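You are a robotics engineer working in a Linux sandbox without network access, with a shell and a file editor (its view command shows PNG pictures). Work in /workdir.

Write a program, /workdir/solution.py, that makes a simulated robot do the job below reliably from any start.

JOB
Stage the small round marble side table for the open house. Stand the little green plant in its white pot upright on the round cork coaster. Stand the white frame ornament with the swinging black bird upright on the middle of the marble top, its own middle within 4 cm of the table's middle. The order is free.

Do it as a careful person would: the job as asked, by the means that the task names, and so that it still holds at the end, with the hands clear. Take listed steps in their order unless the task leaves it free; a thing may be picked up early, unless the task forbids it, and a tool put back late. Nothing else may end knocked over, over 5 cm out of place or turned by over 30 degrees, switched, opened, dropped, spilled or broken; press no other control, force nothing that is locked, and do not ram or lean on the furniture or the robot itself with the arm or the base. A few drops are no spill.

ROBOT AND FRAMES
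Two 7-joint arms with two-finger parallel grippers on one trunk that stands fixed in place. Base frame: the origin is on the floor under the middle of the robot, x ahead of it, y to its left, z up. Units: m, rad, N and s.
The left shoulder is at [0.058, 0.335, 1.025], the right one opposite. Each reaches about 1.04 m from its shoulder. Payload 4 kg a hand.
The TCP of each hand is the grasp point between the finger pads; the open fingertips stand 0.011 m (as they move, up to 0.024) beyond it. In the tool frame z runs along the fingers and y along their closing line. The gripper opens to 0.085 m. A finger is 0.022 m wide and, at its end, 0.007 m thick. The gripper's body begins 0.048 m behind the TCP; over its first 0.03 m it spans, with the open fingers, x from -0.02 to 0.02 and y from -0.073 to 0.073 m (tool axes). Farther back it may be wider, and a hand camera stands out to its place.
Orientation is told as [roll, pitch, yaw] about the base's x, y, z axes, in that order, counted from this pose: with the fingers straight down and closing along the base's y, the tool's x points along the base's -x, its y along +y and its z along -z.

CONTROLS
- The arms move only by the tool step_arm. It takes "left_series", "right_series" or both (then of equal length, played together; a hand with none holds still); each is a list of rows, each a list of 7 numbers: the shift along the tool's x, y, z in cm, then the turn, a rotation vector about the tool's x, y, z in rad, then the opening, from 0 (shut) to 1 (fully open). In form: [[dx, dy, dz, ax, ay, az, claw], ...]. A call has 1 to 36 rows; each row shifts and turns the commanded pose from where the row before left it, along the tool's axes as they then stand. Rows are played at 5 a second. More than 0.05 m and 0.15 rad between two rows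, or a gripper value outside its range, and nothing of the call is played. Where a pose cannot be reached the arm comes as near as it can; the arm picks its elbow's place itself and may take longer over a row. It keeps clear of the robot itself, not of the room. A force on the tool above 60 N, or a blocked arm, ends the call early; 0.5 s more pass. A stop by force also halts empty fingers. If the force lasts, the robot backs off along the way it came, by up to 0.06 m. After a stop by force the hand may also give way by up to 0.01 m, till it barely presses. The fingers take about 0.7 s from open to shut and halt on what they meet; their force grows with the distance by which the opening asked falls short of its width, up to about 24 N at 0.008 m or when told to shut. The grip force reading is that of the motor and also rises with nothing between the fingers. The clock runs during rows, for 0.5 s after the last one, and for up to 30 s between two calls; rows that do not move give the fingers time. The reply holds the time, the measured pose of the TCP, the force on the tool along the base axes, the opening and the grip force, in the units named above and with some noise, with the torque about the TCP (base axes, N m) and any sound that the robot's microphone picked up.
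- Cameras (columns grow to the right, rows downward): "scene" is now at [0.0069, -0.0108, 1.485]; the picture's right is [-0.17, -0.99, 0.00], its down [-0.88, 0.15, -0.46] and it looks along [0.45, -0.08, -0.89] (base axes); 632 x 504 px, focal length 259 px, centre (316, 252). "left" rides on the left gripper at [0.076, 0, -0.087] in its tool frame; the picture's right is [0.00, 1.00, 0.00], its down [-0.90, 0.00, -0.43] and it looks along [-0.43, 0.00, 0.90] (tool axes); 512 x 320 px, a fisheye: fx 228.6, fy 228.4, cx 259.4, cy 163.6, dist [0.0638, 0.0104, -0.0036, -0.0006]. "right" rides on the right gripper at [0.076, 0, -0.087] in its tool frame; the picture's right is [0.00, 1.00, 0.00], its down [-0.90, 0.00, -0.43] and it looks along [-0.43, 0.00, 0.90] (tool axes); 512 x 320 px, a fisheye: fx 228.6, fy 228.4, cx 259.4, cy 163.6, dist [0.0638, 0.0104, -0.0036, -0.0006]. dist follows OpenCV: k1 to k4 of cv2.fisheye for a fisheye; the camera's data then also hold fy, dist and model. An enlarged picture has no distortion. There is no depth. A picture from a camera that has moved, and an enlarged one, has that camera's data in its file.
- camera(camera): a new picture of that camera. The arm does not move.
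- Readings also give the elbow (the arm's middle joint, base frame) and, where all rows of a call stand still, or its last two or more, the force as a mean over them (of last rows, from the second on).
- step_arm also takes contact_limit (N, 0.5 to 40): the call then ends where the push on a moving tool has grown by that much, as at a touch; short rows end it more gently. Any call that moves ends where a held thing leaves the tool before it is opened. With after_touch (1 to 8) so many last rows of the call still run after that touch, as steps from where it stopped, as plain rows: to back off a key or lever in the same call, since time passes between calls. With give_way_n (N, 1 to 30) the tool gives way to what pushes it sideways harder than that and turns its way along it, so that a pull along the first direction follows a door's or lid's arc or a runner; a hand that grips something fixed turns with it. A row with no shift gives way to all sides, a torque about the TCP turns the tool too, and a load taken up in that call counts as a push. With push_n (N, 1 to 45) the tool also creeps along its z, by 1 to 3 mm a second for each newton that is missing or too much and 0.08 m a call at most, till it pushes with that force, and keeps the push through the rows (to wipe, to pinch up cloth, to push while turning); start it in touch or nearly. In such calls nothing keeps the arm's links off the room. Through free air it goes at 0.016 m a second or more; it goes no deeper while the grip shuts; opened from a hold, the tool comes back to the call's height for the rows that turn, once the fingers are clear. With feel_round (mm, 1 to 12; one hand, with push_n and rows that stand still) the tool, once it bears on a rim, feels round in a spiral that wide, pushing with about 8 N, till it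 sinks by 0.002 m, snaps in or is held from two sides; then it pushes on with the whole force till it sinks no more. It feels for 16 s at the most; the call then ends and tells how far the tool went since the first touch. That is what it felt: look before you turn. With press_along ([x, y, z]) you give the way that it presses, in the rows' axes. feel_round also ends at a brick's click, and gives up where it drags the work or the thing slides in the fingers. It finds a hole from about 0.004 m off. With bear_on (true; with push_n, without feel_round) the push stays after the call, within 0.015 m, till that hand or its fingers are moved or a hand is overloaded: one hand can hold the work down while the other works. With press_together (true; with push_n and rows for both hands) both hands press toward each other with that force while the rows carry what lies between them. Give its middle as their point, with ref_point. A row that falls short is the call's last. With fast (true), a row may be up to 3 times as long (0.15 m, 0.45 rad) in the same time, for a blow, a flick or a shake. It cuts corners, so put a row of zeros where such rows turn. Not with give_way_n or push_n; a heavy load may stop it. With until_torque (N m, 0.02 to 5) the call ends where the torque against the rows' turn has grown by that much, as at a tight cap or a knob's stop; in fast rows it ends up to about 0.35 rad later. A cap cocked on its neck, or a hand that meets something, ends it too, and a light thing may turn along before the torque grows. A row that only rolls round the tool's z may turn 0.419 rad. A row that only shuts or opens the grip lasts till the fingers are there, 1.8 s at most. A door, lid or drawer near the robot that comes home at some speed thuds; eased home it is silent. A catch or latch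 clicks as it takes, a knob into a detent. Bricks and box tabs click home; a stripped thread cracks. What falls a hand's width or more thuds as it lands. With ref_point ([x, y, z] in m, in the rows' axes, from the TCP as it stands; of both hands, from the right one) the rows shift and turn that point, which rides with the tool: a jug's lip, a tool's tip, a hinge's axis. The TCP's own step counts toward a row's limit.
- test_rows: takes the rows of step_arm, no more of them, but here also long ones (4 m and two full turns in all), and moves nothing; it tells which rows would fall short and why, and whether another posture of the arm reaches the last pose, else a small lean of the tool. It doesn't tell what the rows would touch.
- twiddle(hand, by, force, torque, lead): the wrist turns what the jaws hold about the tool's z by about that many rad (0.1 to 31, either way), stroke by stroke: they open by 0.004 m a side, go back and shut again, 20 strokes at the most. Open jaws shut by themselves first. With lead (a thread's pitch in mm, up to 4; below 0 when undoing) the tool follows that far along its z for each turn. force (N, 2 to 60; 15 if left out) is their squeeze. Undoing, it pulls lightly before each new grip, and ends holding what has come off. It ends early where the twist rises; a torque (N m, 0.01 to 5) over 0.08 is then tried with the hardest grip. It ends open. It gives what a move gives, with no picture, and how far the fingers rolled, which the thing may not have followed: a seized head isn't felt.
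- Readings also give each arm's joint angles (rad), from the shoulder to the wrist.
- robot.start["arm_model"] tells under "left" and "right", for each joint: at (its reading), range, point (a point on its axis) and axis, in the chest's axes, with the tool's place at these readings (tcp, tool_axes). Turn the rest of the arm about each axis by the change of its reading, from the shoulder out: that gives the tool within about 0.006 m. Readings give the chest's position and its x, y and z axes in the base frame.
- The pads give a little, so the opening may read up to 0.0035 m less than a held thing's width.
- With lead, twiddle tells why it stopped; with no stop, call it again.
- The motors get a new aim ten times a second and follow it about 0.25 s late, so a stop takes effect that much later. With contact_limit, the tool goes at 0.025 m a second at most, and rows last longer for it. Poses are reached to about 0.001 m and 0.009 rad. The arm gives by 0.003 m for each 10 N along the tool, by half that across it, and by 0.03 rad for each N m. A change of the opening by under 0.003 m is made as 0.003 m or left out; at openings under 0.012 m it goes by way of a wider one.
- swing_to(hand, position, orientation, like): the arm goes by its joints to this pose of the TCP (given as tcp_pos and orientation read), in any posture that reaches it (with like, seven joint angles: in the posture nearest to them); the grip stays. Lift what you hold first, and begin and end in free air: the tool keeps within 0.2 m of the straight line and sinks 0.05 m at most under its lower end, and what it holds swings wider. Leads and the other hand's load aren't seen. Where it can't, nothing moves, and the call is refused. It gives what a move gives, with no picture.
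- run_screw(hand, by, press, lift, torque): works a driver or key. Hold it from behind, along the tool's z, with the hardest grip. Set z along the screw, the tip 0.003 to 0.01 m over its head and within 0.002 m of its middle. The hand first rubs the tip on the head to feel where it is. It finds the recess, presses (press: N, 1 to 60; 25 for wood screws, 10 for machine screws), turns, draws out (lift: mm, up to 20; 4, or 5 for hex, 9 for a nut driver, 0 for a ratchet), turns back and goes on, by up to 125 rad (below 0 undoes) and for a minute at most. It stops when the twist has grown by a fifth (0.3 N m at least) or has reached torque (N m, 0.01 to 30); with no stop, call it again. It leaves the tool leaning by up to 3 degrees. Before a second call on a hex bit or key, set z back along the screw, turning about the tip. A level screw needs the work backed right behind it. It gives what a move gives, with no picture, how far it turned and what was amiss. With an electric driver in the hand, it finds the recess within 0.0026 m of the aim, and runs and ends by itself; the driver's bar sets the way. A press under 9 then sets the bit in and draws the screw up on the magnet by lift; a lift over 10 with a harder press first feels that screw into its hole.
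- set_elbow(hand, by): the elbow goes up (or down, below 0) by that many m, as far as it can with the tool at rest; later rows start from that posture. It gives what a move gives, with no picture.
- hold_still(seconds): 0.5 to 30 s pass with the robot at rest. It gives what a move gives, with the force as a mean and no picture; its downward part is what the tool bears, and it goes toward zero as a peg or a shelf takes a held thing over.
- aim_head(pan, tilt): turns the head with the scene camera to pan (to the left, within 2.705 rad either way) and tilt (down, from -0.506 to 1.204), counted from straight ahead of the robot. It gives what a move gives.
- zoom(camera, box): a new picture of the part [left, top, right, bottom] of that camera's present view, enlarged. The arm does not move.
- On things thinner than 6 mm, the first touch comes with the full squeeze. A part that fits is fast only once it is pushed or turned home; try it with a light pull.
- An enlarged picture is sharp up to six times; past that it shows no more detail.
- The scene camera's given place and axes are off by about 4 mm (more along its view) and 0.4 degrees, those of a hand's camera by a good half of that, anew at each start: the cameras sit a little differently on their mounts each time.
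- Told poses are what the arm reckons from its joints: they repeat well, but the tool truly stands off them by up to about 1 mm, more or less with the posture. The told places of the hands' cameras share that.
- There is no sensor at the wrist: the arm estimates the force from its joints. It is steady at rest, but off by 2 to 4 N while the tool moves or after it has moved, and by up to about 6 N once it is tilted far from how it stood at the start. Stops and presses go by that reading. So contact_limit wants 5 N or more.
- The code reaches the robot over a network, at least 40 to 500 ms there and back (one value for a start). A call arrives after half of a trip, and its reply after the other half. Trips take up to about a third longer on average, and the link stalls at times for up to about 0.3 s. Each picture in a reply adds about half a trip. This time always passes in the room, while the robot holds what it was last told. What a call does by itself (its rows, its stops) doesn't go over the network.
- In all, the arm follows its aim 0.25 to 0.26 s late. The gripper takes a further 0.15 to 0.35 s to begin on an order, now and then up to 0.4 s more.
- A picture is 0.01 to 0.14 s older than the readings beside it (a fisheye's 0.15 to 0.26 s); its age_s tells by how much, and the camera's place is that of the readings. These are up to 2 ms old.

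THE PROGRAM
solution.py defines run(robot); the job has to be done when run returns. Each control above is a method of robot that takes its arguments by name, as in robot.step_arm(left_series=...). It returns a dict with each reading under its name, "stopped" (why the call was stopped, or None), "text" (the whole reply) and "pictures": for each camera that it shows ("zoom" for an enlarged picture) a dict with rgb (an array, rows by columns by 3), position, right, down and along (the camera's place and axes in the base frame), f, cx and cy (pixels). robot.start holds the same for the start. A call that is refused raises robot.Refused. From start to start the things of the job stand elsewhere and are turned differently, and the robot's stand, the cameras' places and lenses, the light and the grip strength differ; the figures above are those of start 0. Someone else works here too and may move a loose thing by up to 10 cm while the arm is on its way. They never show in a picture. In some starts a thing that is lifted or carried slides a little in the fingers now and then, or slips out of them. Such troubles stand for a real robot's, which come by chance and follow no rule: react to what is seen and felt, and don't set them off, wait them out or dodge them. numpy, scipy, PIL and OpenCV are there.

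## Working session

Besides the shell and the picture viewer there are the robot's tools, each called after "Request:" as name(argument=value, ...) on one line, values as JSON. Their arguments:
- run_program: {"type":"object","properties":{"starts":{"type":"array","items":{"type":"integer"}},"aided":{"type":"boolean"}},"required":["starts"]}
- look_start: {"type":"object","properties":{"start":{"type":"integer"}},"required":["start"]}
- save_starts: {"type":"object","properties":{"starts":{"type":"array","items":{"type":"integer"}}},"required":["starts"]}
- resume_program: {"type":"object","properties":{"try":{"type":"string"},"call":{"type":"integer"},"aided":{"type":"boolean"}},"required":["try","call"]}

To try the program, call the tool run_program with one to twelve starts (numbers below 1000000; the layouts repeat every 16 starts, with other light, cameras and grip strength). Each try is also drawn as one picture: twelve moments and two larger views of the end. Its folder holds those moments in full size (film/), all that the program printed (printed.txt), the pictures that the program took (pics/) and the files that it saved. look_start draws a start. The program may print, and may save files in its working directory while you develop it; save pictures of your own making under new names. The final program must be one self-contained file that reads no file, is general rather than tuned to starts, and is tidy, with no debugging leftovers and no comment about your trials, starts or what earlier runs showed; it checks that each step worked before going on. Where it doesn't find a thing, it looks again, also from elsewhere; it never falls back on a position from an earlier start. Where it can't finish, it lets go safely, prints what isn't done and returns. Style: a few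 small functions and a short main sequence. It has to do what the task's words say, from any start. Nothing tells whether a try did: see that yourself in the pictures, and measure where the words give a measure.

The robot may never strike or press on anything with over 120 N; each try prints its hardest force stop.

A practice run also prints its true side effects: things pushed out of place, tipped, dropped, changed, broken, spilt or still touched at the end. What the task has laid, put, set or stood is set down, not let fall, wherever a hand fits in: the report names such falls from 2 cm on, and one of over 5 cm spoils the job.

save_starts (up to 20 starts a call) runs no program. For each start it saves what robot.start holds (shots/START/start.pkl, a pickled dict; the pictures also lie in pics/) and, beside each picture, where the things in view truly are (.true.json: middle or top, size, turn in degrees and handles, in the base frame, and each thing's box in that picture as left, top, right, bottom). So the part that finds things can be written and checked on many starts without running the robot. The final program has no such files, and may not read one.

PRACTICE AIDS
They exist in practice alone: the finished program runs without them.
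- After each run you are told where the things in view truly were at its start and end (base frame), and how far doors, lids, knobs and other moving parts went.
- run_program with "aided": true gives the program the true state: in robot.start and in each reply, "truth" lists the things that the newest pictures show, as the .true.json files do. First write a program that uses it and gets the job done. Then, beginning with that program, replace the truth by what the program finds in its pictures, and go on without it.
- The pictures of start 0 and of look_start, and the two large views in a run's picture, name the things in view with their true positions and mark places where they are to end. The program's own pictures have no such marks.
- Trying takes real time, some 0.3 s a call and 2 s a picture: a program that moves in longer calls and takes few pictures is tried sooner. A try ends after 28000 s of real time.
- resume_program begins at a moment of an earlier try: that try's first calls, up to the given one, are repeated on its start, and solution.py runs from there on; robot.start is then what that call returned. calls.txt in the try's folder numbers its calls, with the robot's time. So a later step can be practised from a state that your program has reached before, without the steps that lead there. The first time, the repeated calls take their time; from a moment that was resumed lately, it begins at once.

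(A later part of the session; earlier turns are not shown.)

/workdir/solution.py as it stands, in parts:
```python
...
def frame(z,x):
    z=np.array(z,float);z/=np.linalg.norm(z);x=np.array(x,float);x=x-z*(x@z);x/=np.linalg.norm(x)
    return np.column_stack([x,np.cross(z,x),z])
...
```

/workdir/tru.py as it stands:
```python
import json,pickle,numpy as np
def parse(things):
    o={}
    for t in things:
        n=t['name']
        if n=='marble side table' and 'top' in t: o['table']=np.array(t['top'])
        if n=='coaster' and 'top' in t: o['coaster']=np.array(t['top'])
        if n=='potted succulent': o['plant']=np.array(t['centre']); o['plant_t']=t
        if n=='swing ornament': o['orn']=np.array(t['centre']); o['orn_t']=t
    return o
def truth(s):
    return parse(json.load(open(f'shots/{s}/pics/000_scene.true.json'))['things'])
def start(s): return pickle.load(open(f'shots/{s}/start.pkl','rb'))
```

View /workdir/m.png

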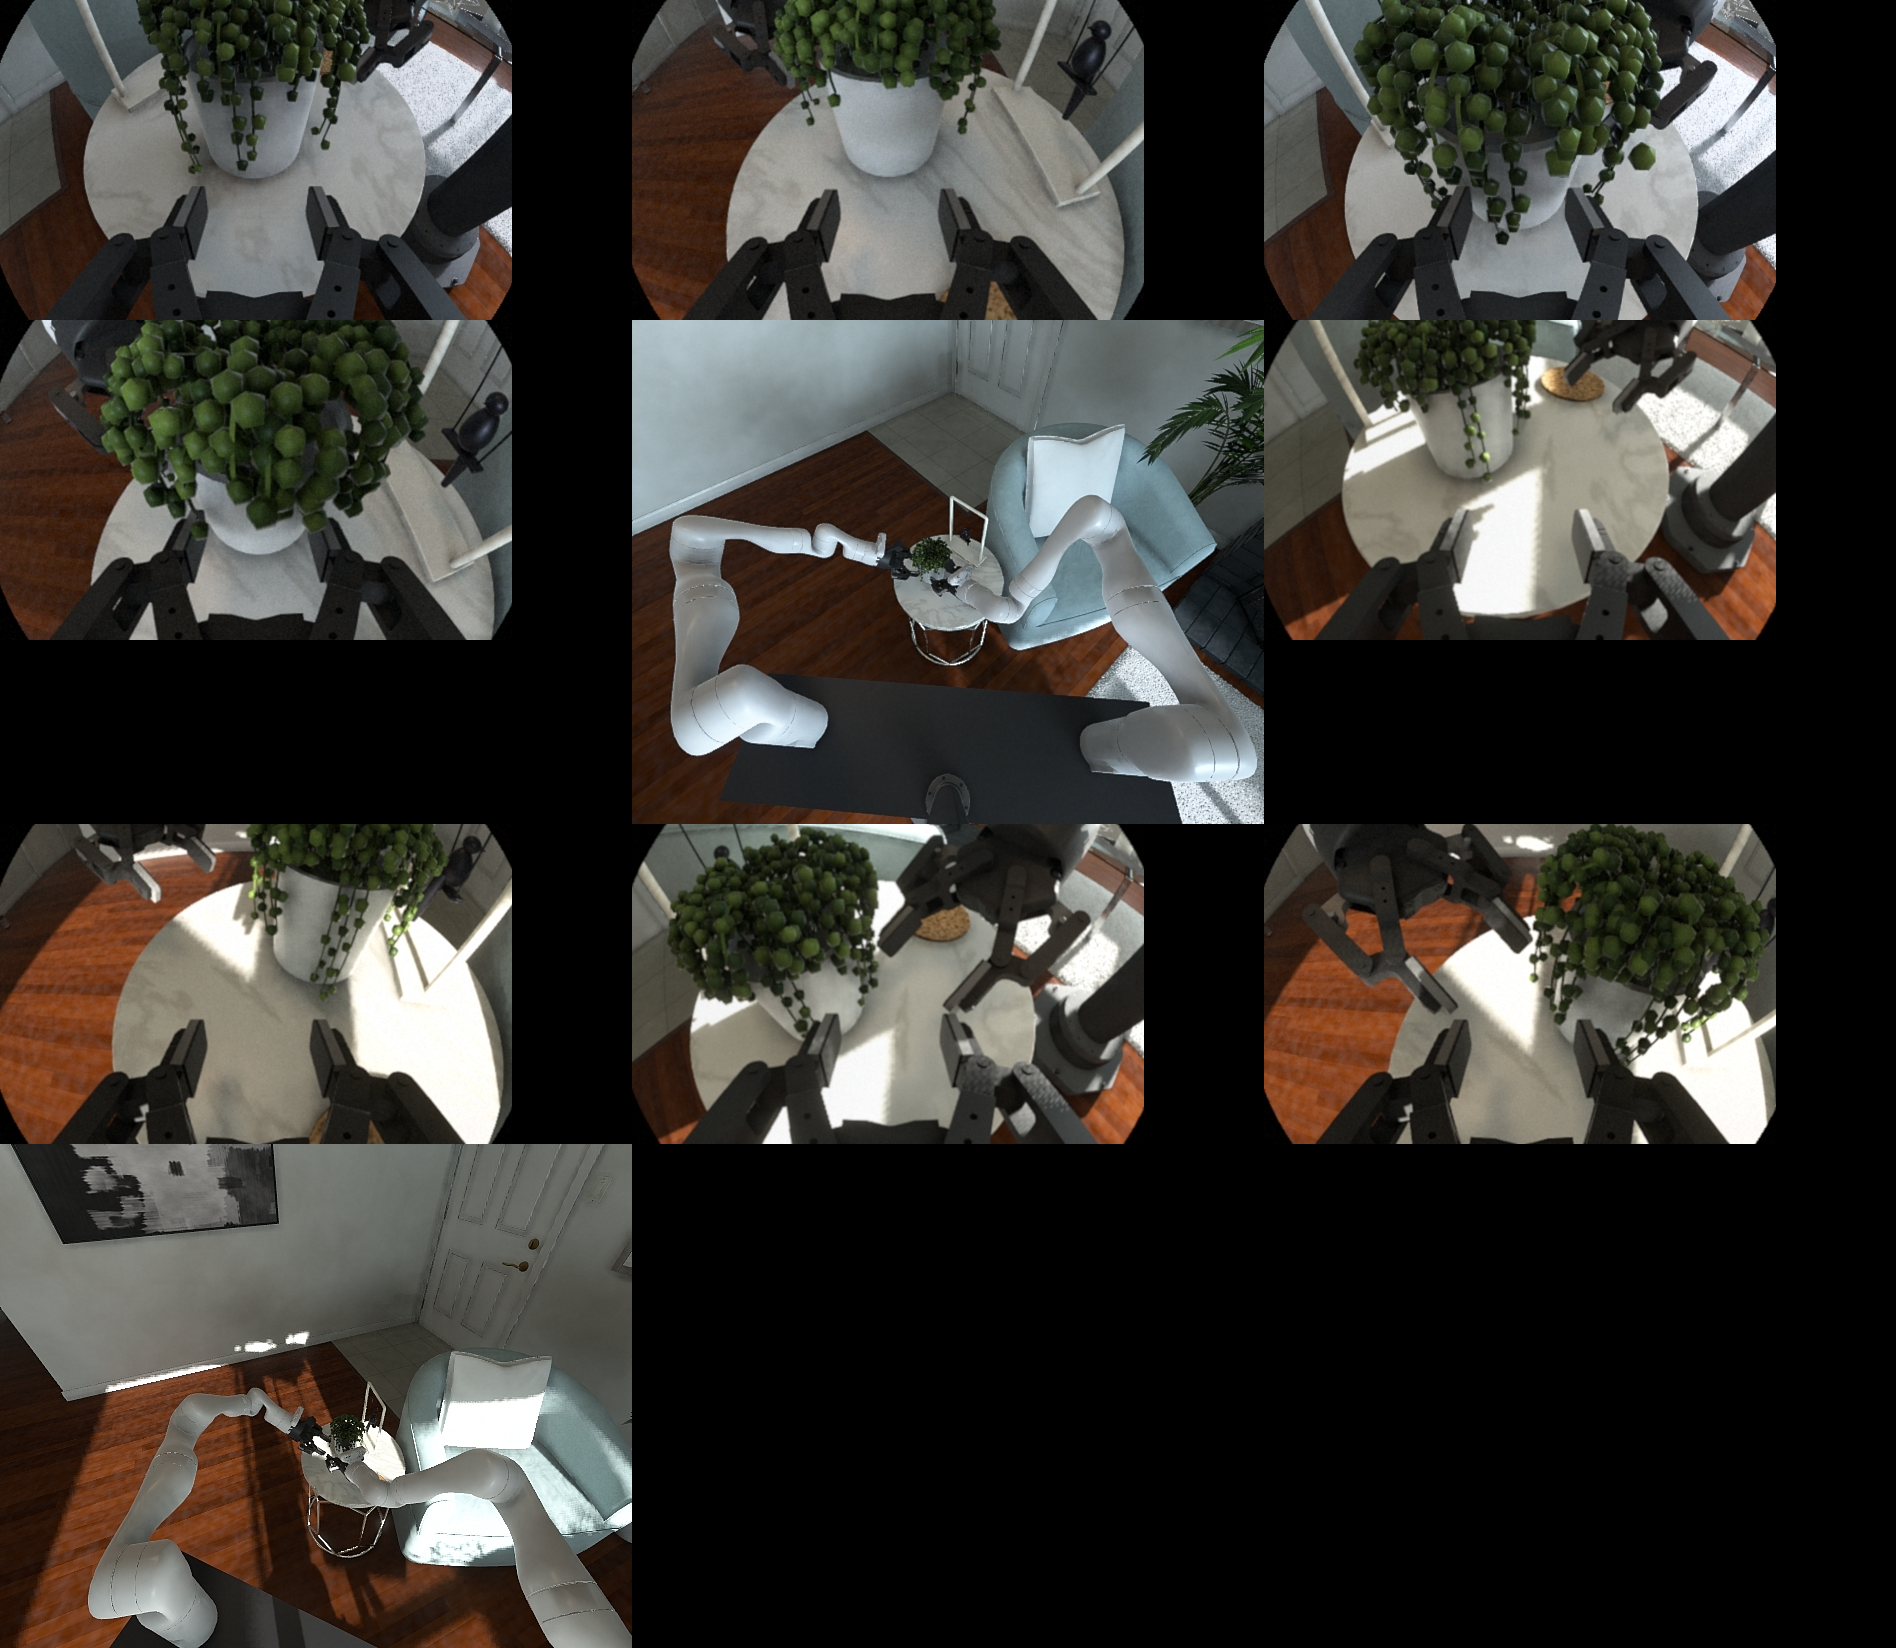

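```bash
mkdir -p /workdir/src; cd /workdir/src; cat > a_head.py <<'E'
"""Stage the marble side table: the plant onto the coaster, the ornament onto the middle.

The pot is wider than the jaws, so both hands cradle it between their half-open fingers.
The ornament is taken by its top bar.  Both are carried just above the marble.
A place on the table is an array (x, y, angle) in the base frame.
"""
import cv2
import numpy as np
from scipy.spatial.transform import Rotation

# The things, in m.
TOP, TABLE_R, TABLE_THICK = 0.53, 0.21, 0.02
COASTER_R, COASTER_H = 0.05, 0.006
POT_FOOT_R, POT_R, POT_H, CROWN_R, CROWN_H = 0.0445, 0.047, 0.102, 0.068, 0.125
BAR_H, BAR_R, POST = 0.251, 0.006, 0.075
BASE = np.array([0.085, 0.032])
MIDDLE_LIMIT = 0.04

# The robot.
HANDS = {"left": 1, "right": -1}
UP = np.array([0.0, 0.0, 1.0])
FINGERS_DOWN = np.diag([-1.0, 1.0, -1.0])
WRIST, REACH = 0.31, 0.735
SIDE_POSTURE = [-0.5, 1.2, -0.6, 1.8, 0.8, -0.8, 1.6]
TOP_POSTURE = [-0.2, 0.8, -0.7, 1.4, 0.55, 1.1, -0.7]
HAND_BALLS = np.array(  # x, y, z in the tool frame, radius
    [[0, y * s, z, r] for s in (1, -1) for y, z, r in
     [(0.037, 0.005, 0.015), (0.046, -0.03, 0.02), (0.05, -0.062, 0.024)]]
    + [[0, 0, -z, 0.046] for z in (0.11, 0.16, 0.21, 0.26, WRIST)]
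    + [[0.076, 0, -0.095, 0.03], [0.055, 0, -0.17, 0.045]])

# The holds.
SPREAD, PITCH = np.radians(65), np.radians(32)
CRADLE_CLAW, CRADLE_R, CRADLE_H, CRADLE_FORCE = 0.7, 0.0575, 0.064, 14
STAND_OFF = 0.05
LIFT = 0.016


class Trouble(Exception):
    """A step did not work; the hands are to let go and the job is to be looked at anew."""


# ---------------------------------------------------------------- geometry

def unit(v):
    return v / np.linalg.norm(v, axis=-1, keepdims=True)


def heading(angle):
    return np.stack([np.cos(angle), np.sin(angle), np.zeros_like(angle)], -1)


def on_table(place, height=0.0):
    return np.asarray(place)[..., :3] * [1, 1, 0] + (TOP + height) * UP


def apart(a, b):
    return np.linalg.norm(a[..., :2] - b[..., :2], axis=-1)


def turned(place, points):
    """Points (m, 3) of a thing's own frame, for the thing standing at places (..., 3)."""
    angle = place[..., 2, None]
    return (on_table(place)[..., None, :] + points[:, :1] * heading(angle)
            + points[:, 1:2] * heading(angle + np.pi / 2) + points[:, 2:3] * UP)


def tool_axes(z, x):
    z = unit(z)
    x = unit(x - z * (x @ z))
    return np.column_stack([x, np.cross(z, x), z])


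def pose_at(place, grip):
    """The tool's pose for a grip that is given in the frame of the thing at that place."""
    position, axes = grip
    return turned(place, position[None])[0], Rotation.from_rotvec(place[2] * UP).as_matrix() @ axes


def grid(*axes):
    return np.stack(np.meshgrid(*axes, indexing="ij"), -1).reshape(-1, len(axes))

E
cat > c_plan.py <<'E'

# ---------------------------------------------------------------- planning

def cradle_grip(hand, back=0.0, rise=0.0):
    """One hand's pose on the pot; the place's angle is the direction midway between the hands."""
    way = heading(-HANDS[hand] * SPREAD)
    axes = tool_axes(way * np.cos(PITCH) - UP * np.sin(PITCH), UP)
    return -(CRADLE_R + back) * way + (CRADLE_H + rise) * UP, axes


def bar_grip(hand, ornament, lean):
    """The pose on the top bar, leaning away from the shoulder, with the camera on the far side."""
    dx, dy, _ = on_table(ornament) - shoulder(hand)
    away = heading(np.arctan2(dy, dx) - ornament[2])
    z = away * np.sin(lean) - UP * np.cos(lean)
    return BAR_H * UP, tool_axes(z, np.array([np.copysign(1.0, away[0]), 0, 0]))


def shoulder(hand):
    return np.array([0.058, 0.335 * HANDS[hand], 1.025])


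def hand_balls(places, grip):
    return turned(places, grip[0] + HAND_BALLS[:, :3] @ grip[1].T)


def frame_distance(points, ornament):
    """Distance of points from the upright sheet that the ornament's frame spans."""
    d = points - on_table(ornament)
    along = np.abs((d * heading(ornament[..., 2])).sum(-1))
    across = (d * heading(ornament[..., 2] + np.pi / 2)).sum(-1)
    return np.sqrt(np.maximum(along - POST, 0) ** 2 + across ** 2 + np.maximum(d[..., 2] - BAR_H, 0) ** 2)


def reach_room(places, hand, grip):
    """How far the wrist is from the end of the arm's reach and from the robot's own trunk."""
    wrist = turned(places, (grip[0] - WRIST * grip[1][:, 2])[None])[..., 0, :]
    return np.minimum(REACH - 0.012 - np.linalg.norm(wrist - shoulder(hand), axis=-1), wrist[..., 0] - 0.19)


def armrest_room(balls, table):
    """Clearance from the armrest, which rises from the front to the back on the table's right."""
    dx, dy, dz = np.moveaxis(balls - on_table(table), -1, 0)
    return np.maximum.reduce([dz - 0.1 - 0.33 * dx, dy + 0.2 - 0.3 * dx, -dx - 0.19])


def cradle_room(places, table, ornament, back=0.0):
    """The least clearance of the two hands round a pot at these places."""
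    rooms = []
    for hand in HANDS:
        grip = cradle_grip(hand, back)
        balls = hand_balls(places, grip)
        room = np.minimum(frame_distance(balls, ornament) - 0.015, armrest_room(balls, table))
        rooms += [(room - HAND_BALLS[:, 3]).min(-1), reach_room(places, hand, grip)]
    return np.minimum.reduce(rooms)


def plant_gap(plant, ornament):
    """Clearance between the ornament and the plant or its coaster."""
    return frame_distance(on_table(plant), ornament) - BASE[1] - COASTER_R


def base_room(places, table):
    """How far the corners of the ornament's base lie inside the table's rim."""
    corners = turned(places, grid([-1, 1], [-1, 1], [0]) * [*BASE, 0])
    return TABLE_R - apart(corners, table).max(-1)


def strain(room):
    return 30 * np.maximum(1 - room / 0.03, 0) ** 2


def best_path(starts, start_cost, vias, goals, goal_cost, room_of):
    """The cheapest two-leg path, as its cost and its three corners; tight places cost more."""
    def legs(ends):
        span = vias[:, None] - ends
        places = ends + np.linspace(0, 1, 9)[:, None, None, None] * span
        return np.linalg.norm(span * [1, 1, 0.1], axis=-1) * (1 + strain(room_of(places)).mean(0))

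    first, second = start_cost + legs(starts), goal_cost + legs(goals)
    total = first.min(1) + second.min(1)
    via = total.argmin()
    return total[via], np.array([starts[first[via].argmin()], vias[via], goals[second[via].argmin()]])


def along_path(path, step):
    """Places along a path, about that far apart, both ends included."""
    places = [path[:1]]
    for a, b in zip(path, path[1:]):
        n = int(np.ceil(np.linalg.norm((b - a) * [1, 1, 0.1]) / step))
        places.append(np.linspace(a, b, n + 1)[1:])
    return np.concatenate(places)


def table_places(table, radius, step, angles):
    span = np.arange(-radius, radius + step / 2, step)
    places = grid(table[0] + span, table[1] + span, angles)
    return places[apart(places, table) <= radius + 1e-6]


def plan_plant(things, ornament):
    """The pot's way onto the coaster, and whether it passes clear of an ornament at that place."""
    table, plant, coaster = things["table"], things["plant"], things["coaster"]
    angles = np.radians(np.arange(-40, 31, 7))
    starts, goals = (grid(p[:1], p[1:2], angles) for p in (plant, coaster))
    slack = min(plant_gap(plant, ornament), plant_gap(coaster, ornament), 0)

    def room(places):
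        return np.minimum(cradle_room(places, table, ornament), plant_gap(places, ornament) - slack)

    def end_room(places):
        return np.minimum(room(places), cradle_room(places, table, ornament, STAND_OFF))

    def end_cost(places):
        return 0.1 * strain(end_room(places)) + 0.1 * np.abs(places[:, 2] + 0.15)

    vias = np.concatenate([table_places(table, 0.15, 0.03, angles[::2]), (starts + goals) / 2])
    _, path = best_path(starts, end_cost(starts), vias, goals, end_cost(goals), room)
    least = min(room(along_path(path, 0.01)).min(), end_room(path[[0, -1]]).min())
    return path, least > -0.002 and plant_gap(coaster, ornament) > -0.002


def plan_ornament(things, goals, goal_cost):
    """The hand, its grip and the path that bring the ornament to the best of these goals."""
    table, start = things["table"], things["ornament"]
    hand = min(HANDS, key=lambda h: apart(shoulder(h), start))
    vias = table_places(table, 0.15, 0.03, start[2] + np.radians(np.arange(-90, 91, 30)))
    plans = []
    for lean in np.radians([0, 15, 30, 45]):
        grip = bar_grip(hand, start, lean)

        def room(places):
            return np.minimum.reduce([plant_gap(things["plant"], places), plant_gap(things["coaster"], places),
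                                      reach_room(places, hand, grip), base_room(places, table) + 0.03])

        cost = goal_cost + 0.1 * strain(room(goals)) + 0.05 * np.abs(goals[:, 2] - start[2])
        few = np.argsort(cost)[:25]
        total, path = best_path(start[None], 0.1 * strain(room(start)), vias, goals[few], cost[few], room)
        plans.append((total + 0.15 * lean, path, grip, room(along_path(path, 0.01)) - min(room(start), 0)))
    _, path, grip, rooms = min(plans, key=lambda plan: plan[0])
    if rooms.min() < -0.004:
        raise Trouble("there is no free way for the ornament")
    return hand, grip, path


def middle_goals(things):
    turns = things["ornament"][2] + np.radians(np.arange(-100, 101, 4))
    goals = table_places(things["table"], 0.033, 0.003, turns)
    off = apart(goals, things["table"])
    return goals, 0.1 * strain(MIDDLE_LIMIT - off) + 5 * off


def parking_goals(things):
    """Places for the ornament, the cheaper the better they leave the plant's way free."""
    table = things["table"]
    goals = table_places(table, 0.18, 0.015, things["ornament"][2] + np.radians(np.arange(-90, 91, 15)))
    goals = goals[base_room(goals, table) > 0.008]
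    way = along_path(plan_plant(things, table + [9, 0, 0])[0], 0.03)[:, None]
    room = plant_gap(way, goals)
    for back in (0, STAND_OFF):
        room = np.minimum(room, cradle_room(way, table, goals[:, None], back))
    return goals, 0.2 * strain(room.min(0) - 0.01)

E
cat > d_move.py <<'E'

# ---------------------------------------------------------------- moving

class Arms:
    """The robot with its newest readings."""

    def __init__(self, robot):
        self.robot, self.now = robot, robot.start
        self.claw = dict.fromkeys(HANDS, 1.0)

    def call(self, control, **arguments):
        try:
            self.now = getattr(self.robot, control)(**arguments)
        except self.robot.Refused as refusal:
            raise Trouble(f"{control} was refused: {refusal}") from None
        return self.now["stopped"]

    def pose(self, hand):
        turn = Rotation.from_euler("xyz", self.now[hand + "_orientation"]).as_matrix()
        return np.array(self.now[hand + "_tcp_pos"]), turn @ FINGERS_DOWN

    def play(self, series, **options):
        """Plays rows of six numbers for each hand; tells why they were stopped, if they were."""
        for i in range(0, len(next(iter(series.values()))), 36):
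            rows = {hand + "_series": [[*map(float, row), self.claw[hand]] for row in rows[i:i + 36]]
                    for hand, rows in series.items()}
            stopped = self.call("step_arm", **rows, **options)
            if stopped:
                return stopped
        return None

    def go(self, targets, step=0.03, **options):
        """Moves hands straight to poses, and checks that they came there."""
        ends = {hand: (self.pose(hand), target) for hand, target in targets.items()}
        n = 1 + int(max(max(np.linalg.norm(q - p) / step, Rotation.from_matrix(a.T @ b).magnitude() / 0.12)
                        for (p, a), (q, b) in ends.values()))
        series = {}
        for hand, ((p, a), (q, b)) in ends.items():
            turn = Rotation.from_matrix(a.T @ b).as_rotvec() / n
            series[hand] = [[*100 * (q - p) @ a @ Rotation.from_rotvec(i * turn).as_matrix() / n, *turn]
                            for i in range(n)]
        stopped = self.play(series, **options)
        for hand, (position, axes) in targets.items():
            p, a = self.pose(hand)
            if np.linalg.norm(p - position) > 0.008 or Rotation.from_matrix(a.T @ axes).magnitude() > 0.06:
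                raise Trouble(f"the {hand} hand did not reach its place ({stopped or 'out of reach'})")

    def swing(self, hand, pose, like):
        angles = Rotation.from_matrix(pose[1] @ FINGERS_DOWN).as_euler("xyz")
        self.call("swing_to", hand=hand, position=pose[0].tolist(), orientation=angles.tolist(), like=like)

    def set_claws(self, hands, claw):
        self.claw.update(dict.fromkeys(hands, claw))
        self.play({hand: np.zeros((3, 6)) for hand in hands})

    def carry(self, hands, steps, **options):
        """Moves what the hands hold by steps (dx, dy, dz, turn about the upright)."""
        series = {}
        for hand in hands:
            axes, series[hand] = self.pose(hand)[1], []
            for *shift, turn in steps:
                series[hand].append([*100 * np.array(shift) @ axes, *turn * UP @ axes])
                axes = Rotation.from_rotvec(turn * UP).as_matrix() @ axes
        return self.play(series, **options)

E
cat > e_aided.py <<'E'

import pickle, time
LAST={}; LOG=[]
def truth(arms):
    t=arms.now.get('truth') or []
    for x in (t['things'] if isinstance(t,dict) else t):
        n=x['name']
        if n=='marble side table': LAST['table']=np.array([*(x.get('top') or x['centre'])[:2],0])
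        if n=='coaster': LAST['coaster']=np.array([*(x.get('top') or x['centre'])[:2],0])
        if n=='potted succulent':
            a=np.radians(x['yaw']); LAST['plant']=np.array([*x['centre'][:2],0])+.002*heading(a)-.0043*heading(a+np.pi/2); LAST['pt']=x
        if n=='swing ornament': LAST['ornament']=np.array([*x['centre'][:2],np.radians(x['yaw'])]); LAST['ot']=x
    return dict(LAST)
def project(view, points):
    d = points - view["position"]
    x, y, z = d @ view["right"], d @ view["down"], d @ view["along"]
    if view.get("model") == "fisheye":
        r = np.hypot(x, y) + 1e-9
        t = np.arctan2(r, z)
        scale = t * np.polyval([*view["dist"][::-1], 1], t * t) / r
    else:
        scale = 1 / np.maximum(z, 1e-6)
    return np.stack([view["cx"] + view["f"] * x * scale, view["cy"] + view.get("fy", view["f"]) * y * scale], -1)
def look(arms,tag,cams=('scene','left','right')):
    views={}
    for c in cams:
        if c=='scene':
            u,v=project(LAST['sv'],on_table(LAST['table'],.08)); w=LAST['sv']['f']*.3
            r=arms.robot.zoom(camera='scene',box=[int(u-w*1.25),int(v-w),int(u+w*1.25),int(v+w)]); views[c]=r['pictures']['zoom']
        else:
            r=arms.robot.camera(camera=c); views[c]=r['pictures'][c]
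    arms.call('hold_still',seconds=.5)
    t=truth(arms)
    LOG.append(dict(tag=tag,views=views,truth={k:v for k,v in t.items() if k!='sv'},poses={h:arms.pose(h) for h in HANDS}))
    return t
def show(arms,tag):
    t=truth(arms); r=arms.now; p,o=t['pt'],t['ot']
    l,rr=arms.pose('left')[0],arms.pose('right')[0]; s=unit((l-rr)*[1,1,0]); q=(t['plant']-(l+rr)/2)*[1,1,0]
    print(f"{tag:8s} t={r['time_s']:5.1f} fl={r['left_contact_force']} fr={r['right_contact_force']} w={r['left_gripper_width']:.4f},{r['right_gripper_width']:.4f} F={r['left_grasp_force']:.0f},{r['right_grasp_force']:.0f} hz={l[2]:.3f},{rr[2]:.3f}",
          f"gap={np.linalg.norm(l-rr):.4f} ahead={q@np.cross(s,UP):.4f} side={q@s:.4f} P={p['centre']} {p['tilt']} {p['yaw']} | O={o['centre']} {o['tilt']} {o['yaw']} C={t['coaster'][:2]}",(r['stopped'] or '')[:90])
def lookout(hand,table):
    way=heading(-HANDS[hand]*np.radians(62))
    return on_table(table,.33)-.25*way, tool_axes(way*np.cos(.5)-UP*np.sin(.5),UP)
def steps_of(places):
    d=np.diff(places,axis=0); return np.column_stack([d[:,:2],np.zeros(len(d)),d[:,2]])
def rise(h,n): return np.tile([0,0,h/n,0],(n,1))
def do_plant(arms):
    for k in range(4):
        t=look(arms,'survey'); path,ok=plan_plant(t,t['ornament']); print('plan',ok,path.round(3).tolist())
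        if not ok: return False
        arms.claw.update(left=CRADLE_CLAW,right=CRADLE_CLAW)
        arms.go({h:pose_at(path[0],cradle_grip(h,STAND_OFF,.24)) for h in HANDS}); show(arms,'above')
        t=look(arms,'above')
        if apart(t['plant'],path[0])<.01:
            arms.go({h:pose_at(path[0],cradle_grip(h,STAND_OFF)) for h in HANDS},step=.02); show(arms,'down')
            t=look(arms,'standoff')
            if apart(t['plant'],path[0])<.015: break
        print('MOVED')
        arms.go({h:(arms.pose(h)[0]*[1,1,0]+.85*UP,arms.pose(h)[1]) for h in HANDS})
        arms.go({h:lookout(h,t['table']) for h in HANDS})
    path[0,:2]=t['plant'][:2]
    arms.go({h:pose_at(path[0],cradle_grip(h,.003)) for h in HANDS},step=.008); show(arms,'in')
    def carry(steps,tag):
        p,a=arms.pose('right'); pot=p+CRADLE_R*unit(a[:,2]*[1,1,0])
        s=arms.carry(HANDS,steps,push_n=CRADLE_FORCE,press_together=True,ref_point=((pot-p)@a).tolist()); show(arms,tag)
    carry(rise(0,5),'press'); look(arms,'pressed',('left','right'))
    carry(rise(LIFT,4),'up'); look(arms,'lifted')
    st=steps_of(along_path(path,.01)); n=len(st)//2
    carry(st[:n],'carry'); look(arms,'carry')
    carry(st[n:],'carry'); look(arms,'over',('left','right'))
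    carry(rise(COASTER_H-LIFT-.001,5),'set')
    arms.set_claws(HANDS,.85); show(arms,'open')
    arms.go({h:(arms.pose(h)[0]-STAND_OFF*unit(arms.pose(h)[1][:,2]*[1,1,0]),arms.pose(h)[1]) for h in HANDS},step=.01); show(arms,'off')
    t=look(arms,'placed'); print('PLANT ERR',(t['plant']-t['coaster']).round(4))
    arms.go({h:(arms.pose(h)[0]*[1,1,0]+.85*UP,arms.pose(h)[1]) for h in HANDS})
    arms.go({h:lookout(h,t['table']) for h in HANDS}); show(arms,'lookout')
    return True
def do_orn(arms,goals_of):
    t=look(arms,'survey'); hand,grip,path=plan_ornament(t,*goals_of(t)); print('oplan',hand,grip[1][:,2].round(2),path.round(3).tolist())
    arms.set_claws([hand],1.0)
    def at(place,up): p,a=pose_at(place,grip); return p-up*a[:,2],a
    p,a=arms.pose(hand); arms.go({hand:(p*[1,1,0]+.95*UP,a)})
    p,a=at(path[0],.06); arms.swing(hand,(p+.09*UP,a),TOP_POSTURE); print(arms.now[hand+'_joint angles'])
    for k in range(3):
        arms.go({hand:at(path[0],.06)}); show(arms,'hover')
        t=look(arms,'hover')
        if apart(t['ornament'],path[0])<.005: break
        print('MOVED'); hand,grip,path=plan_ornament(t,*goals_of(t))
    arms.go({hand:at(path[0],0)},step=.01); show(arms,'at')
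    arms.set_claws([hand],0.); show(arms,'shut')
    arms.carry([hand],rise(LIFT,4)); show(arms,'up'); look(arms,'olifted')
    st=steps_of(along_path(path,.008)); n=len(st)//2
    if n: arms.carry([hand],st[:n]); show(arms,'carry')
    arms.carry([hand],st[n:]); show(arms,'carry'); print(arms.now[hand+'_joint angles']); look(arms,'oover')
    arms.carry([hand],rise(-LIFT-.002,10),contact_limit=6); show(arms,'set')
    arms.set_claws([hand],.6); show(arms,'open')
    p,a=arms.pose(hand); arms.go({hand:(p-.06*a[:,2],a)},step=.015); arms.go({hand:(p-.06*a[:,2]+.1*UP,a)})
    p,a=lookout(hand,t['table']); arms.swing(hand,(p+.09*UP,a),SIDE_POSTURE); arms.go({hand:(p,a)})
    t=look(arms,'final'); show(arms,'end'); print('ORN ERR',apart(t['ornament'],path[-1]).round(4),apart(t['ornament'],t['table']).round(4))
def run(robot):
    arms=Arms(robot); t=truth(arms); show(arms,'start')
    try:
        arms.go({h:(arms.pose(h)[0]*[1,1,0]+.97*UP,arms.pose(h)[1]) for h in HANDS})
        for h in HANDS:
            p,a=lookout(h,t['table']); arms.swing(h,(p+.09*UP,a),SIDE_POSTURE)
        arms.go({h:lookout(h,t['table']) for h in HANDS})
        arms.call('aim_head',pan=float(np.arctan2(t['table'][1],t['table'][0])),tilt=float(np.arctan2(.9,t['table'][0])))
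        LAST['sv']=robot.camera(camera='scene')['pictures']['scene']
        if not do_plant(arms):
            do_orn(arms,parking_goals); do_plant(arms)
        do_orn(arms,middle_goals)
    except Trouble as e:
        print('TROUBLE',e); show(arms,'trouble')
    pickle.dump(LOG,open('log.pkl','wb'))
E
cat a_head.py c_plan.py d_move.py e_aided.py > ../solution.py; cd ..; cat > tplan.py <<'E'
import solution as S, numpy as np, time
from tru import *
for s in range(16):
    t=truth(s); th=dict(table=t['table']*[1,1,0],coaster=t['coaster']*[1,1,0],plant=t['plant']*[1,1,0],ornament=np.array([*t['orn'][:2],np.radians(t['orn_t']['yaw'])]))
    t0=time.time(); p,ok=S.plan_plant(th,th['ornament']); t1=time.time()
    f=lambda p:((p-th['table'])*[1,1,57.3]).round(3).tolist()
    print(s,ok,f(p),'%.3f'%S.cradle_room(S.along_path(p,.01),th['table'],th['ornament']).min(),'%.3f'%S.plant_gap(S.along_path(p,.01),th['ornament']).min(),'%.1fs'%(t1-t0))
    th['plant']=th['coaster']; h,g,p=S.plan_ornament(th,*S.middle_goals(th))
    print('    ',h,'lean %.0f'%np.degrees(np.arccos(-g[1][2,2])),f(p),'%.3f'%S.plant_gap(th['plant'],S.along_path(p,.01)).min(),'%.1fs'%(time.time()-t1))
E
python3 tplan.py
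```

```text
0 True [[-0.083, 0.121, -12.001], [-0.12, -0.06, -12.001], [-0.042, -0.047, -12.001]] 0.004 0.004 0.4s
     left lean 0 [[0.068, 0.071, 46.003], [0.09, 0.09, 16.001], [0.021, 0.024, -42.003]] 0.004 0.5s
1 True [[-0.083, 0.12, -5.0], [-0.108, 0.03, -5.0], [-0.134, -0.061, -5.0]] 0.038 0.077 0.5s
     right lean 0 [[0.065, -0.105, -69.005], [0.06, -0.09, -69.005], [0.0, -0.0, -69.005]] 0.065 0.5s
2 True [[-0.057, 0.071, -12.001], [-0.12, -0.06, -12.001], [-0.116, -0.094, -5.0]] 0.015 0.070 0.4s
     right lean 0 [[0.086, -0.12, -149.011], [0.06, -0.03, -179.013], [0.0, -0.0, -189.014]] 0.028 0.4s
3 True [[-0.036, 0.059, -12.001], [-0.12, -0.09, -26.002], [-0.095, -0.111, -26.002]] 0.020 0.072 0.4s
     left lean 30 [[0.124, -0.034, 36.003], [0.03, 0.0, 6.0], [0.0, 0.0, 0.0]] 0.030 0.5s
4 True [[0.056, 0.083, -12.001], [0.005, 0.021, -26.002], [-0.045, -0.042, -26.002]] 0.028 0.035 0.4s
     right lean 30 [[0.124, -0.048, -143.011], [0.06, 0.03, -83.006], [0.024, 0.018, -55.004]] 0.009 0.4s
5 True [[0.011, 0.1, -12.001], [-0.038, 0.03, -19.001], [-0.087, -0.04, -19.001]] 0.053 0.052 0.4s
     left lean 15 [[0.128, 0.001, 41.003], [0.12, 0.0, 41.003], [0.012, 0.006, 113.008]] 0.027 0.4s
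6 False [[-0.033, 0.099, -12.001], [-0.09, -0.09, -40.003], [-0.042, -0.135, -40.003]] -0.004 0.027 0.3s
     left lean 15 [[0.124, -0.009, 147.011], [0.09, 0.0, 147.011], [0.0, -0.0, 147.011]] 0.054 0.5s
7 True [[-0.008, 0.068, -12.001], [-0.09, -0.09, -40.003], [-0.082, -0.115, -33.002]] 0.020 0.078 0.4s
     right lean 15 [[0.123, -0.057, -127.009], [0.06, -0.03, -97.007], [0.0, -0.0, -71.005]] 0.033 0.5s
8 False [[-0.083, 0.12, -12.001], [-0.06, -0.06, -26.002], [-0.036, -0.11, -26.002]] 0.003 0.023 0.4s
     left lean 0 [[0.094, 0.014, 54.004], [0.09, 0.03, 24.002], [0.0, -0.0, -2.0]] 0.024 0.4s
9 True [[-0.078, 0.089, -12.001], [-0.12, -0.09, -26.002], [-0.1, -0.118, -19.001]] 0.008 0.037 0.4s
     left lean 0 [[0.043, 0.013, 64.005], [0.0, 0.0, 94.007], [0.0, -0.0, 92.007]] 0.029 0.4s
10 True [[-0.083, 0.12, -12.001], [-0.12, 0.03, -12.001], [-0.105, -0.086, -12.001]] 0.016 0.028 0.4s
     right lean 0 [[0.063, -0.006, -34.003], [0.0, 0.0, -34.003], [0.0, -0.0, -34.003]] 0.048 0.4s
11 True [[-0.051, 0.097, -12.001], [-0.093, 0.019, -12.001], [-0.134, -0.06, -12.001]] 0.046 0.058 0.4s
     left lean 0 [[0.04, -0.085, -138.01], [0.0, 0.0, -108.008], [0.0, -0.0, -106.008]] 0.029 0.4s
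12 False [[-0.083, 0.12, 2.0], [-0.09, -0.09, -26.002], [-0.059, -0.143, -26.002]] -0.009 0.031 0.4s
     left lean 0 [[0.088, 0.039, 34.003], [0.06, 0.03, 34.003], [0.0, -0.0, 22.002]] 0.033 0.4s
13 True [[-0.049, 0.096, -12.001], [-0.092, 0.018, -12.001], [-0.134, -0.061, -12.001]] 0.044 0.036 0.3s
     right lean 15 [[0.014, -0.082, -137.01], [0.0, -0.03, -107.008], [0.0, -0.0, -105.008]] 0.033 0.4s
14 False [[0.039, 0.067, -12.001], [-0.09, -0.06, -12.001], [-0.07, -0.144, -12.001]] -0.013 0.076 0.4s
     right lean 0 [[0.137, -0.104, 48.004], [0.06, 0.0, 48.004], [0.0, -0.0, 20.001]] 0.027 0.5s
15 True [[0.006, 0.042, -12.001], [-0.12, -0.09, -26.002], [-0.105, -0.109, -19.001]] 0.018 0.059 0.4s
     right lean 0 [[0.099, -0.067, 45.003], [0.03, -0.03, 75.006], [0.0, -0.0, 93.007]] 0.032 0.4s
```

```bash
cd /workdir/src; python3 - <<'E'
s=open('c_plan.py').read()
a=s.index('def armrest_room'); b=s.index('def cradle_room')
s=s[:a]+'''def armrest_distance(points, table):
    front, back = on_table(table) + ARMREST
    part = np.clip((points - front) @ (back - front) / np.sum((back - front) ** 2), 0, 1)
    return np.linalg.norm(points - front - part[..., None] * (back - front), axis=-1) - ARMREST_R


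'''+s[b:]
s=s.replace('armrest_room(balls, table)','armrest_distance(balls, table)')
open('c_plan.py','w').write(s)
s=open('a_head.py').read()
s=s.replace('MIDDLE_LIMIT = 0.04\n','''MIDDLE_LIMIT = 0.04
# The armchair's armrest next to the table, as a sloping rod counted from the marble's middle.
ARMREST, ARMREST_R = np.array([[-0.13, -0.347, -0.008], [0.3, -0.165, 0.13]]), 0.068
''')
open('a_head.py','w').write(s)
E
cat a_head.py c_plan.py d_move.py e_aided.py > ../solution.py; cd ..; python3 tplan.py | grep -v '^  '
```

```text
0 True [[-0.083, 0.121, -12.001], [-0.12, -0.06, -12.001], [-0.042, -0.047, -5.0]] 0.011 0.004 0.5s
1 True [[-0.083, 0.12, -5.0], [-0.108, 0.03, -5.0], [-0.134, -0.061, -5.0]] 0.080 0.077 0.4s
2 True [[-0.057, 0.071, -5.0], [-0.087, -0.011, -5.0], [-0.116, -0.094, -5.0]] 0.056 0.070 0.4s
3 True [[-0.036, 0.059, -12.001], [-0.066, -0.026, -12.001], [-0.095, -0.111, -12.001]] 0.043 0.057 0.4s
4 True [[0.056, 0.083, -12.001], [0.03, 0.06, -12.001], [-0.045, -0.042, -12.001]] 0.027 0.036 0.4s
5 True [[0.011, 0.1, -12.001], [-0.038, 0.03, -12.001], [-0.087, -0.04, -12.001]] 0.053 0.052 0.5s
6 True [[-0.033, 0.099, -12.001], [-0.09, -0.06, -26.002], [-0.042, -0.135, -26.002]] 0.022 0.029 0.5s
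7 True [[-0.008, 0.068, -12.001], [-0.045, -0.023, -19.001], [-0.082, -0.115, -19.001]] 0.044 0.067 0.4s
8 True [[-0.083, 0.12, -12.001], [-0.06, -0.09, -12.001], [-0.036, -0.11, -19.001]] 0.019 0.025 0.4s
9 True [[-0.078, 0.089, -12.001], [-0.12, -0.06, -12.001], [-0.1, -0.118, -12.001]] 0.041 0.042 0.4s
10 True [[-0.083, 0.12, -12.001], [-0.12, 0.06, -12.001], [-0.105, -0.086, -5.0]] 0.043 0.033 0.4s
11 True [[-0.051, 0.097, -12.001], [-0.093, 0.019, -12.001], [-0.134, -0.06, -12.001]] 0.069 0.058 0.4s
12 True [[-0.083, 0.12, -12.001], [-0.09, -0.12, -12.001], [-0.059, -0.143, -19.001]] 0.014 0.030 0.4s
13 True [[-0.049, 0.096, -12.001], [-0.092, 0.018, -12.001], [-0.134, -0.061, -12.001]] 0.044 0.036 0.4s
14 True [[0.039, 0.067, -12.001], [-0.06, -0.09, -12.001], [-0.07, -0.144, -12.001]] 0.013 0.075 0.4s
15 True [[0.006, 0.042, -12.001], [-0.049, -0.034, -12.001], [-0.105, -0.109, -12.001]] 0.041 0.046 0.4s
```

Request:
run_program(starts=[0,3,4,14], aided=true)

```text
start 0: the program ran to its end; ended at 23 s after 11 calls; force stops 0; side effects: none; picture: runs/011_start0/film.png
truly, at the start (base frame, m): potted succulent middle [0.486, 0.114, 0.605], turned -45.0 degrees; coaster top [0.527, -0.054, 0.536], turned 35.0 degrees; swing ornament middle [0.637, 0.064, 0.659], turned 46.0 degrees; marble side table top [0.569, -0.007, 0.53], turned -45.0 degrees; bird swing middle [0.638, 0.064, 0.634], turned to -1.9 degrees (shut -70.0, open 70.0); coaster middle [0.527, -0.054, 0.533], turned 35.0 degrees; marble side table middle [0.569, -0.007, 0.265], turned -45.0 degrees
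truly, at the end (base frame, m): potted succulent middle [0.486, 0.114, 0.605], turned -45.0 degrees; coaster top [0.527, -0.054, 0.536], turned 35.0 degrees; swing ornament middle [0.637, 0.064, 0.659], turned 46.0 degrees; marble side table top [0.569, -0.007, 0.53], turned -45.0 degrees; bird swing middle [0.638, 0.064, 0.634], turned to -1.9 degrees (shut -70.0, open 70.0); coaster middle [0.527, -0.054, 0.533], turned 35.0 degrees; marble side table middle [0.569, -0.007, 0.265], turned -45.0 degrees
truly, parts that move: bird swing turns from -70 (shut) to 70 (open) degrees: -1.9 at the start, -1.9 to -1.9 on the way, -1.9 at the end
start    t=  0.0 fl=[0.0, 0.0, 0.0] fr=[0.0, 0.0, 0.0] w=0.0851,0.0851 F=0,0 hz=0.885,0.863 gap=0.4599 ahead=0.0232 side=0.0788 P=[0.486, 0.114, 0.605] 0 -45.0 | O=[0.637, 0.064, 0.659] 0 46.0 C=[ 0.527 -0.054] 
plan True [[0.484, 0.11, -0.209], [0.449, -0.067, -0.209], [0.527, -0.054, -0.087]]
TROUBLE the left hand did not reach its place (out of reach)
trouble  t= 23.1 fl=[2.5, -2.3, -1.8] fr=[0.4, -0.7, 1.3] w=0.0593,0.0593 F=0,0 hz=0.846,0.846 gap=0.3107 ahead=0.0342 side=0.0535 P=[0.486, 0.114, 0.605] 0 -45.0 | O=[0.637, 0.064, 0.659] 0 46.0 C=[ 0.527 -0.054]

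start 3: the program ran to its end; ended at 37 s after 21 calls; force stops 0; side effects: succulent is still touched; picture: runs/011_start3/film.png
truly, at the start (base frame, m): potted succulent middle [0.718, 0.231, 0.605], turned 155.0 degrees; coaster top [0.659, 0.061, 0.536], turned -45.0 degrees; swing ornament middle [0.878, 0.138, 0.659], turned 36.0 degrees; marble side table top [0.754, 0.172, 0.53], turned -45.0 degrees; bird swing middle [0.879, 0.137, 0.634], turned to -1.9 degrees (shut -70.0, open 70.0); coaster middle [0.659, 0.061, 0.533], turned -45.0 degrees; marble side table middle [0.754, 0.172, 0.265], turned -45.0 degrees
truly, at the end (base frame, m): potted succulent middle [0.729, 0.244, 0.605], turned 159.0 degrees; swing ornament middle [0.878, 0.138, 0.659], turned 36.0 degrees; marble side table top [0.754, 0.172, 0.53], turned -45.0 degrees; coaster middle [0.659, 0.061, 0.533], turned -45.0 degrees; marble side table middle [0.754, 0.172, 0.265], turned -45.0 degrees; bird swing middle [0.879, 0.137, 0.634], turned to -1.9 degrees (shut -70.0, open 70.0)
truly, parts that move: bird swing turns from -70 (shut) to 70 (open) degrees: -1.9 at the start, -1.9 to -1.9 on the way, -1.9 at the end
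start    t=  0.0 fl=[0.0, 0.0, 0.0] fr=[0.0, 0.0, 0.0] w=0.0851,0.0851 F=0,0 hz=0.808,0.880 gap=0.5373 ahead=0.1120 side=0.1220 P=[0.718, 0.231, 0.605] 0 155.0 | O=[0.878, 0.138, 0.659] 0 36.0 C=[0.659 0.061] 
plan True [[0.718, 0.236, -0.209], [0.689, 0.148, -0.209], [0.659, 0.061, -0.209]]
above    t= 27.6 fl=[1.0, -0.9, 0.5] fr=[-2.3, 1.8, -0.5] w=0.0593,0.0593 F=0,0 hz=0.834,0.834 gap=0.1952 ahead=0.0446 side=-0.0007 P=[0.718, 0.231, 0.605] 0 155.0 | O=[0.878, 0.138, 0.659] 0 36.0 C=[0.659 0.061] 
down     t= 32.7 fl=[0.2, 0.0, 1.9] fr=[-2.7, 1.9, 0.4] w=0.0593,0.0593 F=0,0 hz=0.594,0.595 gap=0.1960 ahead=0.0459 side=0.0013 P=[0.718, 0.231, 0.605] 0 155.0 | O=[0.878, 0.138, 0.659] 0 36.0 C=[0.659 0.061] 
TROUBLE the left hand did not reach its place (out of reach)
trouble  t= 36.8 fl=[2.7, 10.6, 0.1] fr=[-4.9, -11.3, 3.2] w=0.0612,0.0612 F=4,4 hz=0.595,0.594 gap=0.1268 ahead=0.0310 side=0.0120 P=[0.729, 0.244, 0.605] 1 159.0 | O=[0.878, 0.138, 0.659] 0 36.0 C=[0.659 0.061]

start 4: the program ran to its end; ended at 44 s after 42 calls; force stops 0; side effects: coaster was pushed out of place; picture: runs/011_start4/film.png
truly, at the start (base frame, m): potted succulent middle [0.737, 0.05, 0.605], turned 48.0 degrees; coaster top [0.636, -0.075, 0.536], turned -32.0 degrees; swing ornament middle [0.805, -0.081, 0.659], turned -143.0 degrees; marble side table top [0.681, -0.033, 0.53], turned -45.0 degrees; bird swing middle [0.804, -0.081, 0.634], turned to -1.9 degrees (shut -70.0, open 70.0); coaster middle [0.636, -0.075, 0.533], turned -32.0 degrees
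truly, at the end (base frame, m): potted succulent middle [0.652, -0.075, 0.605], turned 53.0 degrees; coaster top [0.584, -0.137, 0.536], turned -54.0 degrees; swing ornament middle [0.805, -0.081, 0.659], turned -143.0 degrees; marble side table top [0.681, -0.033, 0.53], turned -45.0 degrees; coaster middle [0.584, -0.137, 0.533], turned -54.0 degrees; marble side table middle [0.681, -0.033, 0.265], turned -45.0 degrees; bird swing middle [0.805, -0.081, 0.634], turned to -1.9 degrees (shut -70.0, open 70.0)
truly, parts that move: bird swing turns from -70 (shut) to 70 (open) degrees: -1.9 at the start, -1.9 to -1.9 on the way, -1.9 at the end
0041 P=[0.737, 0.05, 0.605] 0 48.0 | O=[0.805, -0.081, 0.659] 0 -143.0 C=[ 0.636 -0.075] 
plan True [[0.742, 0.049, -0.209], [0.681, -0.003, -0.454], [0.636, -0.075, -0.209]]
above    t= 17.0 fl=[-0.1, -0.8, 0.1] fr=[0.4, 2.6, 2.0] w=0.0592,0.0592 F=0,0 hz=0.834,0.834 gap=0.1943 ahead=0.0453 side=0.0001 P=[0.737, 0.05, 0.605] 0 48.0 | O=[0.805, -0.081, 0.659] 0 -143.0 C=[ 0.636 -0.075] 
down     t= 21.7 fl=[-0.2, 0.0, -0.1] fr=[-0.1, 2.9, 1.7] w=0.0592,0.0592 F=0,0 hz=0.593,0.594 gap=0.1945 ahead=0.0455 side=-0.0001 P=[0.737, 0.05, 0.605] 0 48.0 | O=[0.805, -0.081, 0.659] 0 -143.0 C=[ 0.636 -0.075] 
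in       t= 25.1 fl=[1.0, 0.3, -0.7] fr=[-1.2, 2.7, 0.6] w=0.0597,0.0592 F=0,0 hz=0.594,0.594 gap=0.1102 ahead=0.0347 side=0.0029 P=[0.747, 0.051, 0.605] 0 49.0 | O=[0.805, -0.081, 0.659] 0 -143.0 C=[ 0.636 -0.075] 
press    t= 27.4 fl=[1.0, 11.7, 0.4] fr=[-4.2, -10.3, 2.1] w=0.0576,0.0615 F=2,5 hz=0.595,0.594 gap=0.1021 ahead=0.0348 side=-0.0017 P=[0.752, 0.048, 0.605] 0 51.0 | O=[0.805, -0.081, 0.659] 0 -143.0 C=[ 0.636 -0.075] 
up       t= 29.5 fl=[-1.6, -2.5, 1.7] fr=[-2.2, 1.2, 1.6] w=0.0597,0.0597 F=0,1 hz=0.595,0.594 gap=0.1027 ahead=0.0346 side=-0.0007 P=[0.752, 0.049, 0.605] 0 51.0 | O=[0.805, -0.081, 0.659] 0 -143.0 C=[ 0.636 -0.075] stopped in row 1 (left hand): the held thing left the tool; the commanded pose is now the 
carry    t= 33.8 fl=[6.4, 17.0, 1.0] fr=[-6.4, -15.3, 2.7] w=0.0624,0.0632 F=3,9 hz=0.596,0.594 gap=0.0980 ahead=0.0349 side=0.0002 P=[0.7, 0.0, 0.606] 1 36.0 | O=[0.805, -0.081, 0.659] 0 -143.0 C=[ 0.636 -0.075] 
carry    t= 37.6 fl=[3.1, 17.8, 1.7] fr=[-2.7, -13.5, 2.4] w=0.0580,0.0624 F=5,7 hz=0.596,0.593 gap=0.0988 ahead=0.0350 side=-0.0004 P=[0.659, -0.073, 0.606] 1 50.0 | O=[0.805, -0.081, 0.659] 0 -143.0 C=[ 0.59  -0.132] 
set      t= 40.5 fl=[0.4, 17.4, 12.6] fr=[-5.7, -12.2, 10.3] w=0.0588,0.0621 F=6,7 hz=0.593,0.587 gap=0.0993 ahead=0.0361 side=0.0010 P=[0.66, -0.072, 0.605] 0 50.0 | O=[0.805, -0.081, 0.659] 0 -143.0 C=[ 0.59  -0.132] 
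open     t= 42.6 fl=[2.2, 11.2, 6.1] fr=[-2.8, -7.8, 6.0] w=0.0721,0.0740 F=4,5 hz=0.589,0.584 gap=0.0906 ahead=0.0390 side=-0.0001 P=[0.66, -0.074, 0.605] 0 51.0 | O=[0.805, -0.081, 0.659] 0 -143.0 C=[ 0.59  -0.133] 
TROUBLE the left hand did not reach its place (out of reach)
trouble  t= 44.4 fl=[0.8, -1.0, 0.0] fr=[0.4, 2.0, 0.0] w=0.0728,0.0721 F=0,0 hz=0.585,0.582 gap=0.1608 ahead=0.0587 side=-0.0006 P=[0.652, -0.075, 0.605] 0 53.0 | O=[0.805, -0.081, 0.659] 0 -143.0 C=[ 0.584 -0.137]

start 14: the program ran to its end; ended at 9 s after 3 calls; force stops 0; side effects: none; picture: runs/011_start14/film.png
truly, at the start (base frame, m): potted succulent middle [0.534, 0.093, 0.605], turned 42.0 degrees; coaster top [0.425, -0.118, 0.536], turned -43.0 degrees; swing ornament middle [0.632, -0.078, 0.659], turned 48.0 degrees; marble side table top [0.495, 0.026, 0.53], turned -45.0 degrees; bird swing middle [0.633, -0.078, 0.634], turned to -1.9 degrees (shut -70.0, open 70.0); coaster middle [0.425, -0.118, 0.533], turned -43.0 degrees; marble side table middle [0.495, 0.026, 0.265], turned -45.0 degrees
truly, at the end (base frame, m): potted succulent middle [0.534, 0.093, 0.605], turned 42.0 degrees; coaster top [0.425, -0.118, 0.536], turned -43.0 degrees; swing ornament middle [0.632, -0.078, 0.659], turned 48.0 degrees; marble side table top [0.495, 0.026, 0.53], turned -45.0 degrees; bird swing middle [0.633, -0.078, 0.634], turned to -1.9 degrees (shut -70.0, open 70.0)
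truly, parts that move: bird swing turns from -70 (shut) to 70 (open) degrees: -1.9 at the start, -1.9 to -1.9 on the way, -1.9 at the end
start    t=  0.0 fl=[0.0, 0.0, 0.0] fr=[0.0, 0.0, 0.0] w=0.0852,0.0852 F=0,0 hz=0.890,0.815 gap=0.4846 ahead=-0.0278 side=0.1180 P=[0.534, 0.093, 0.605] 0 42.0 | O=[0.632, -0.078, 0.659] 0 48.0 C=[ 0.425 -0.118] 
TROUBLE swing_to was refused: it found no way there; nothing moved
trouble  t=  8.9 fl=[-0.4, 0.9, -0.5] fr=[-0.1, 1.8, 0.1] w=0.0852,0.0852 F=0,0 hz=0.950,0.970 gap=0.5184 ahead=0.1279 side=0.0758 P=[0.534, 0.093, 0.605] 0 42.0 | O=[0.632, -0.078, 0.659] 0 48.0 C=[ 0.425 -0.118]
```

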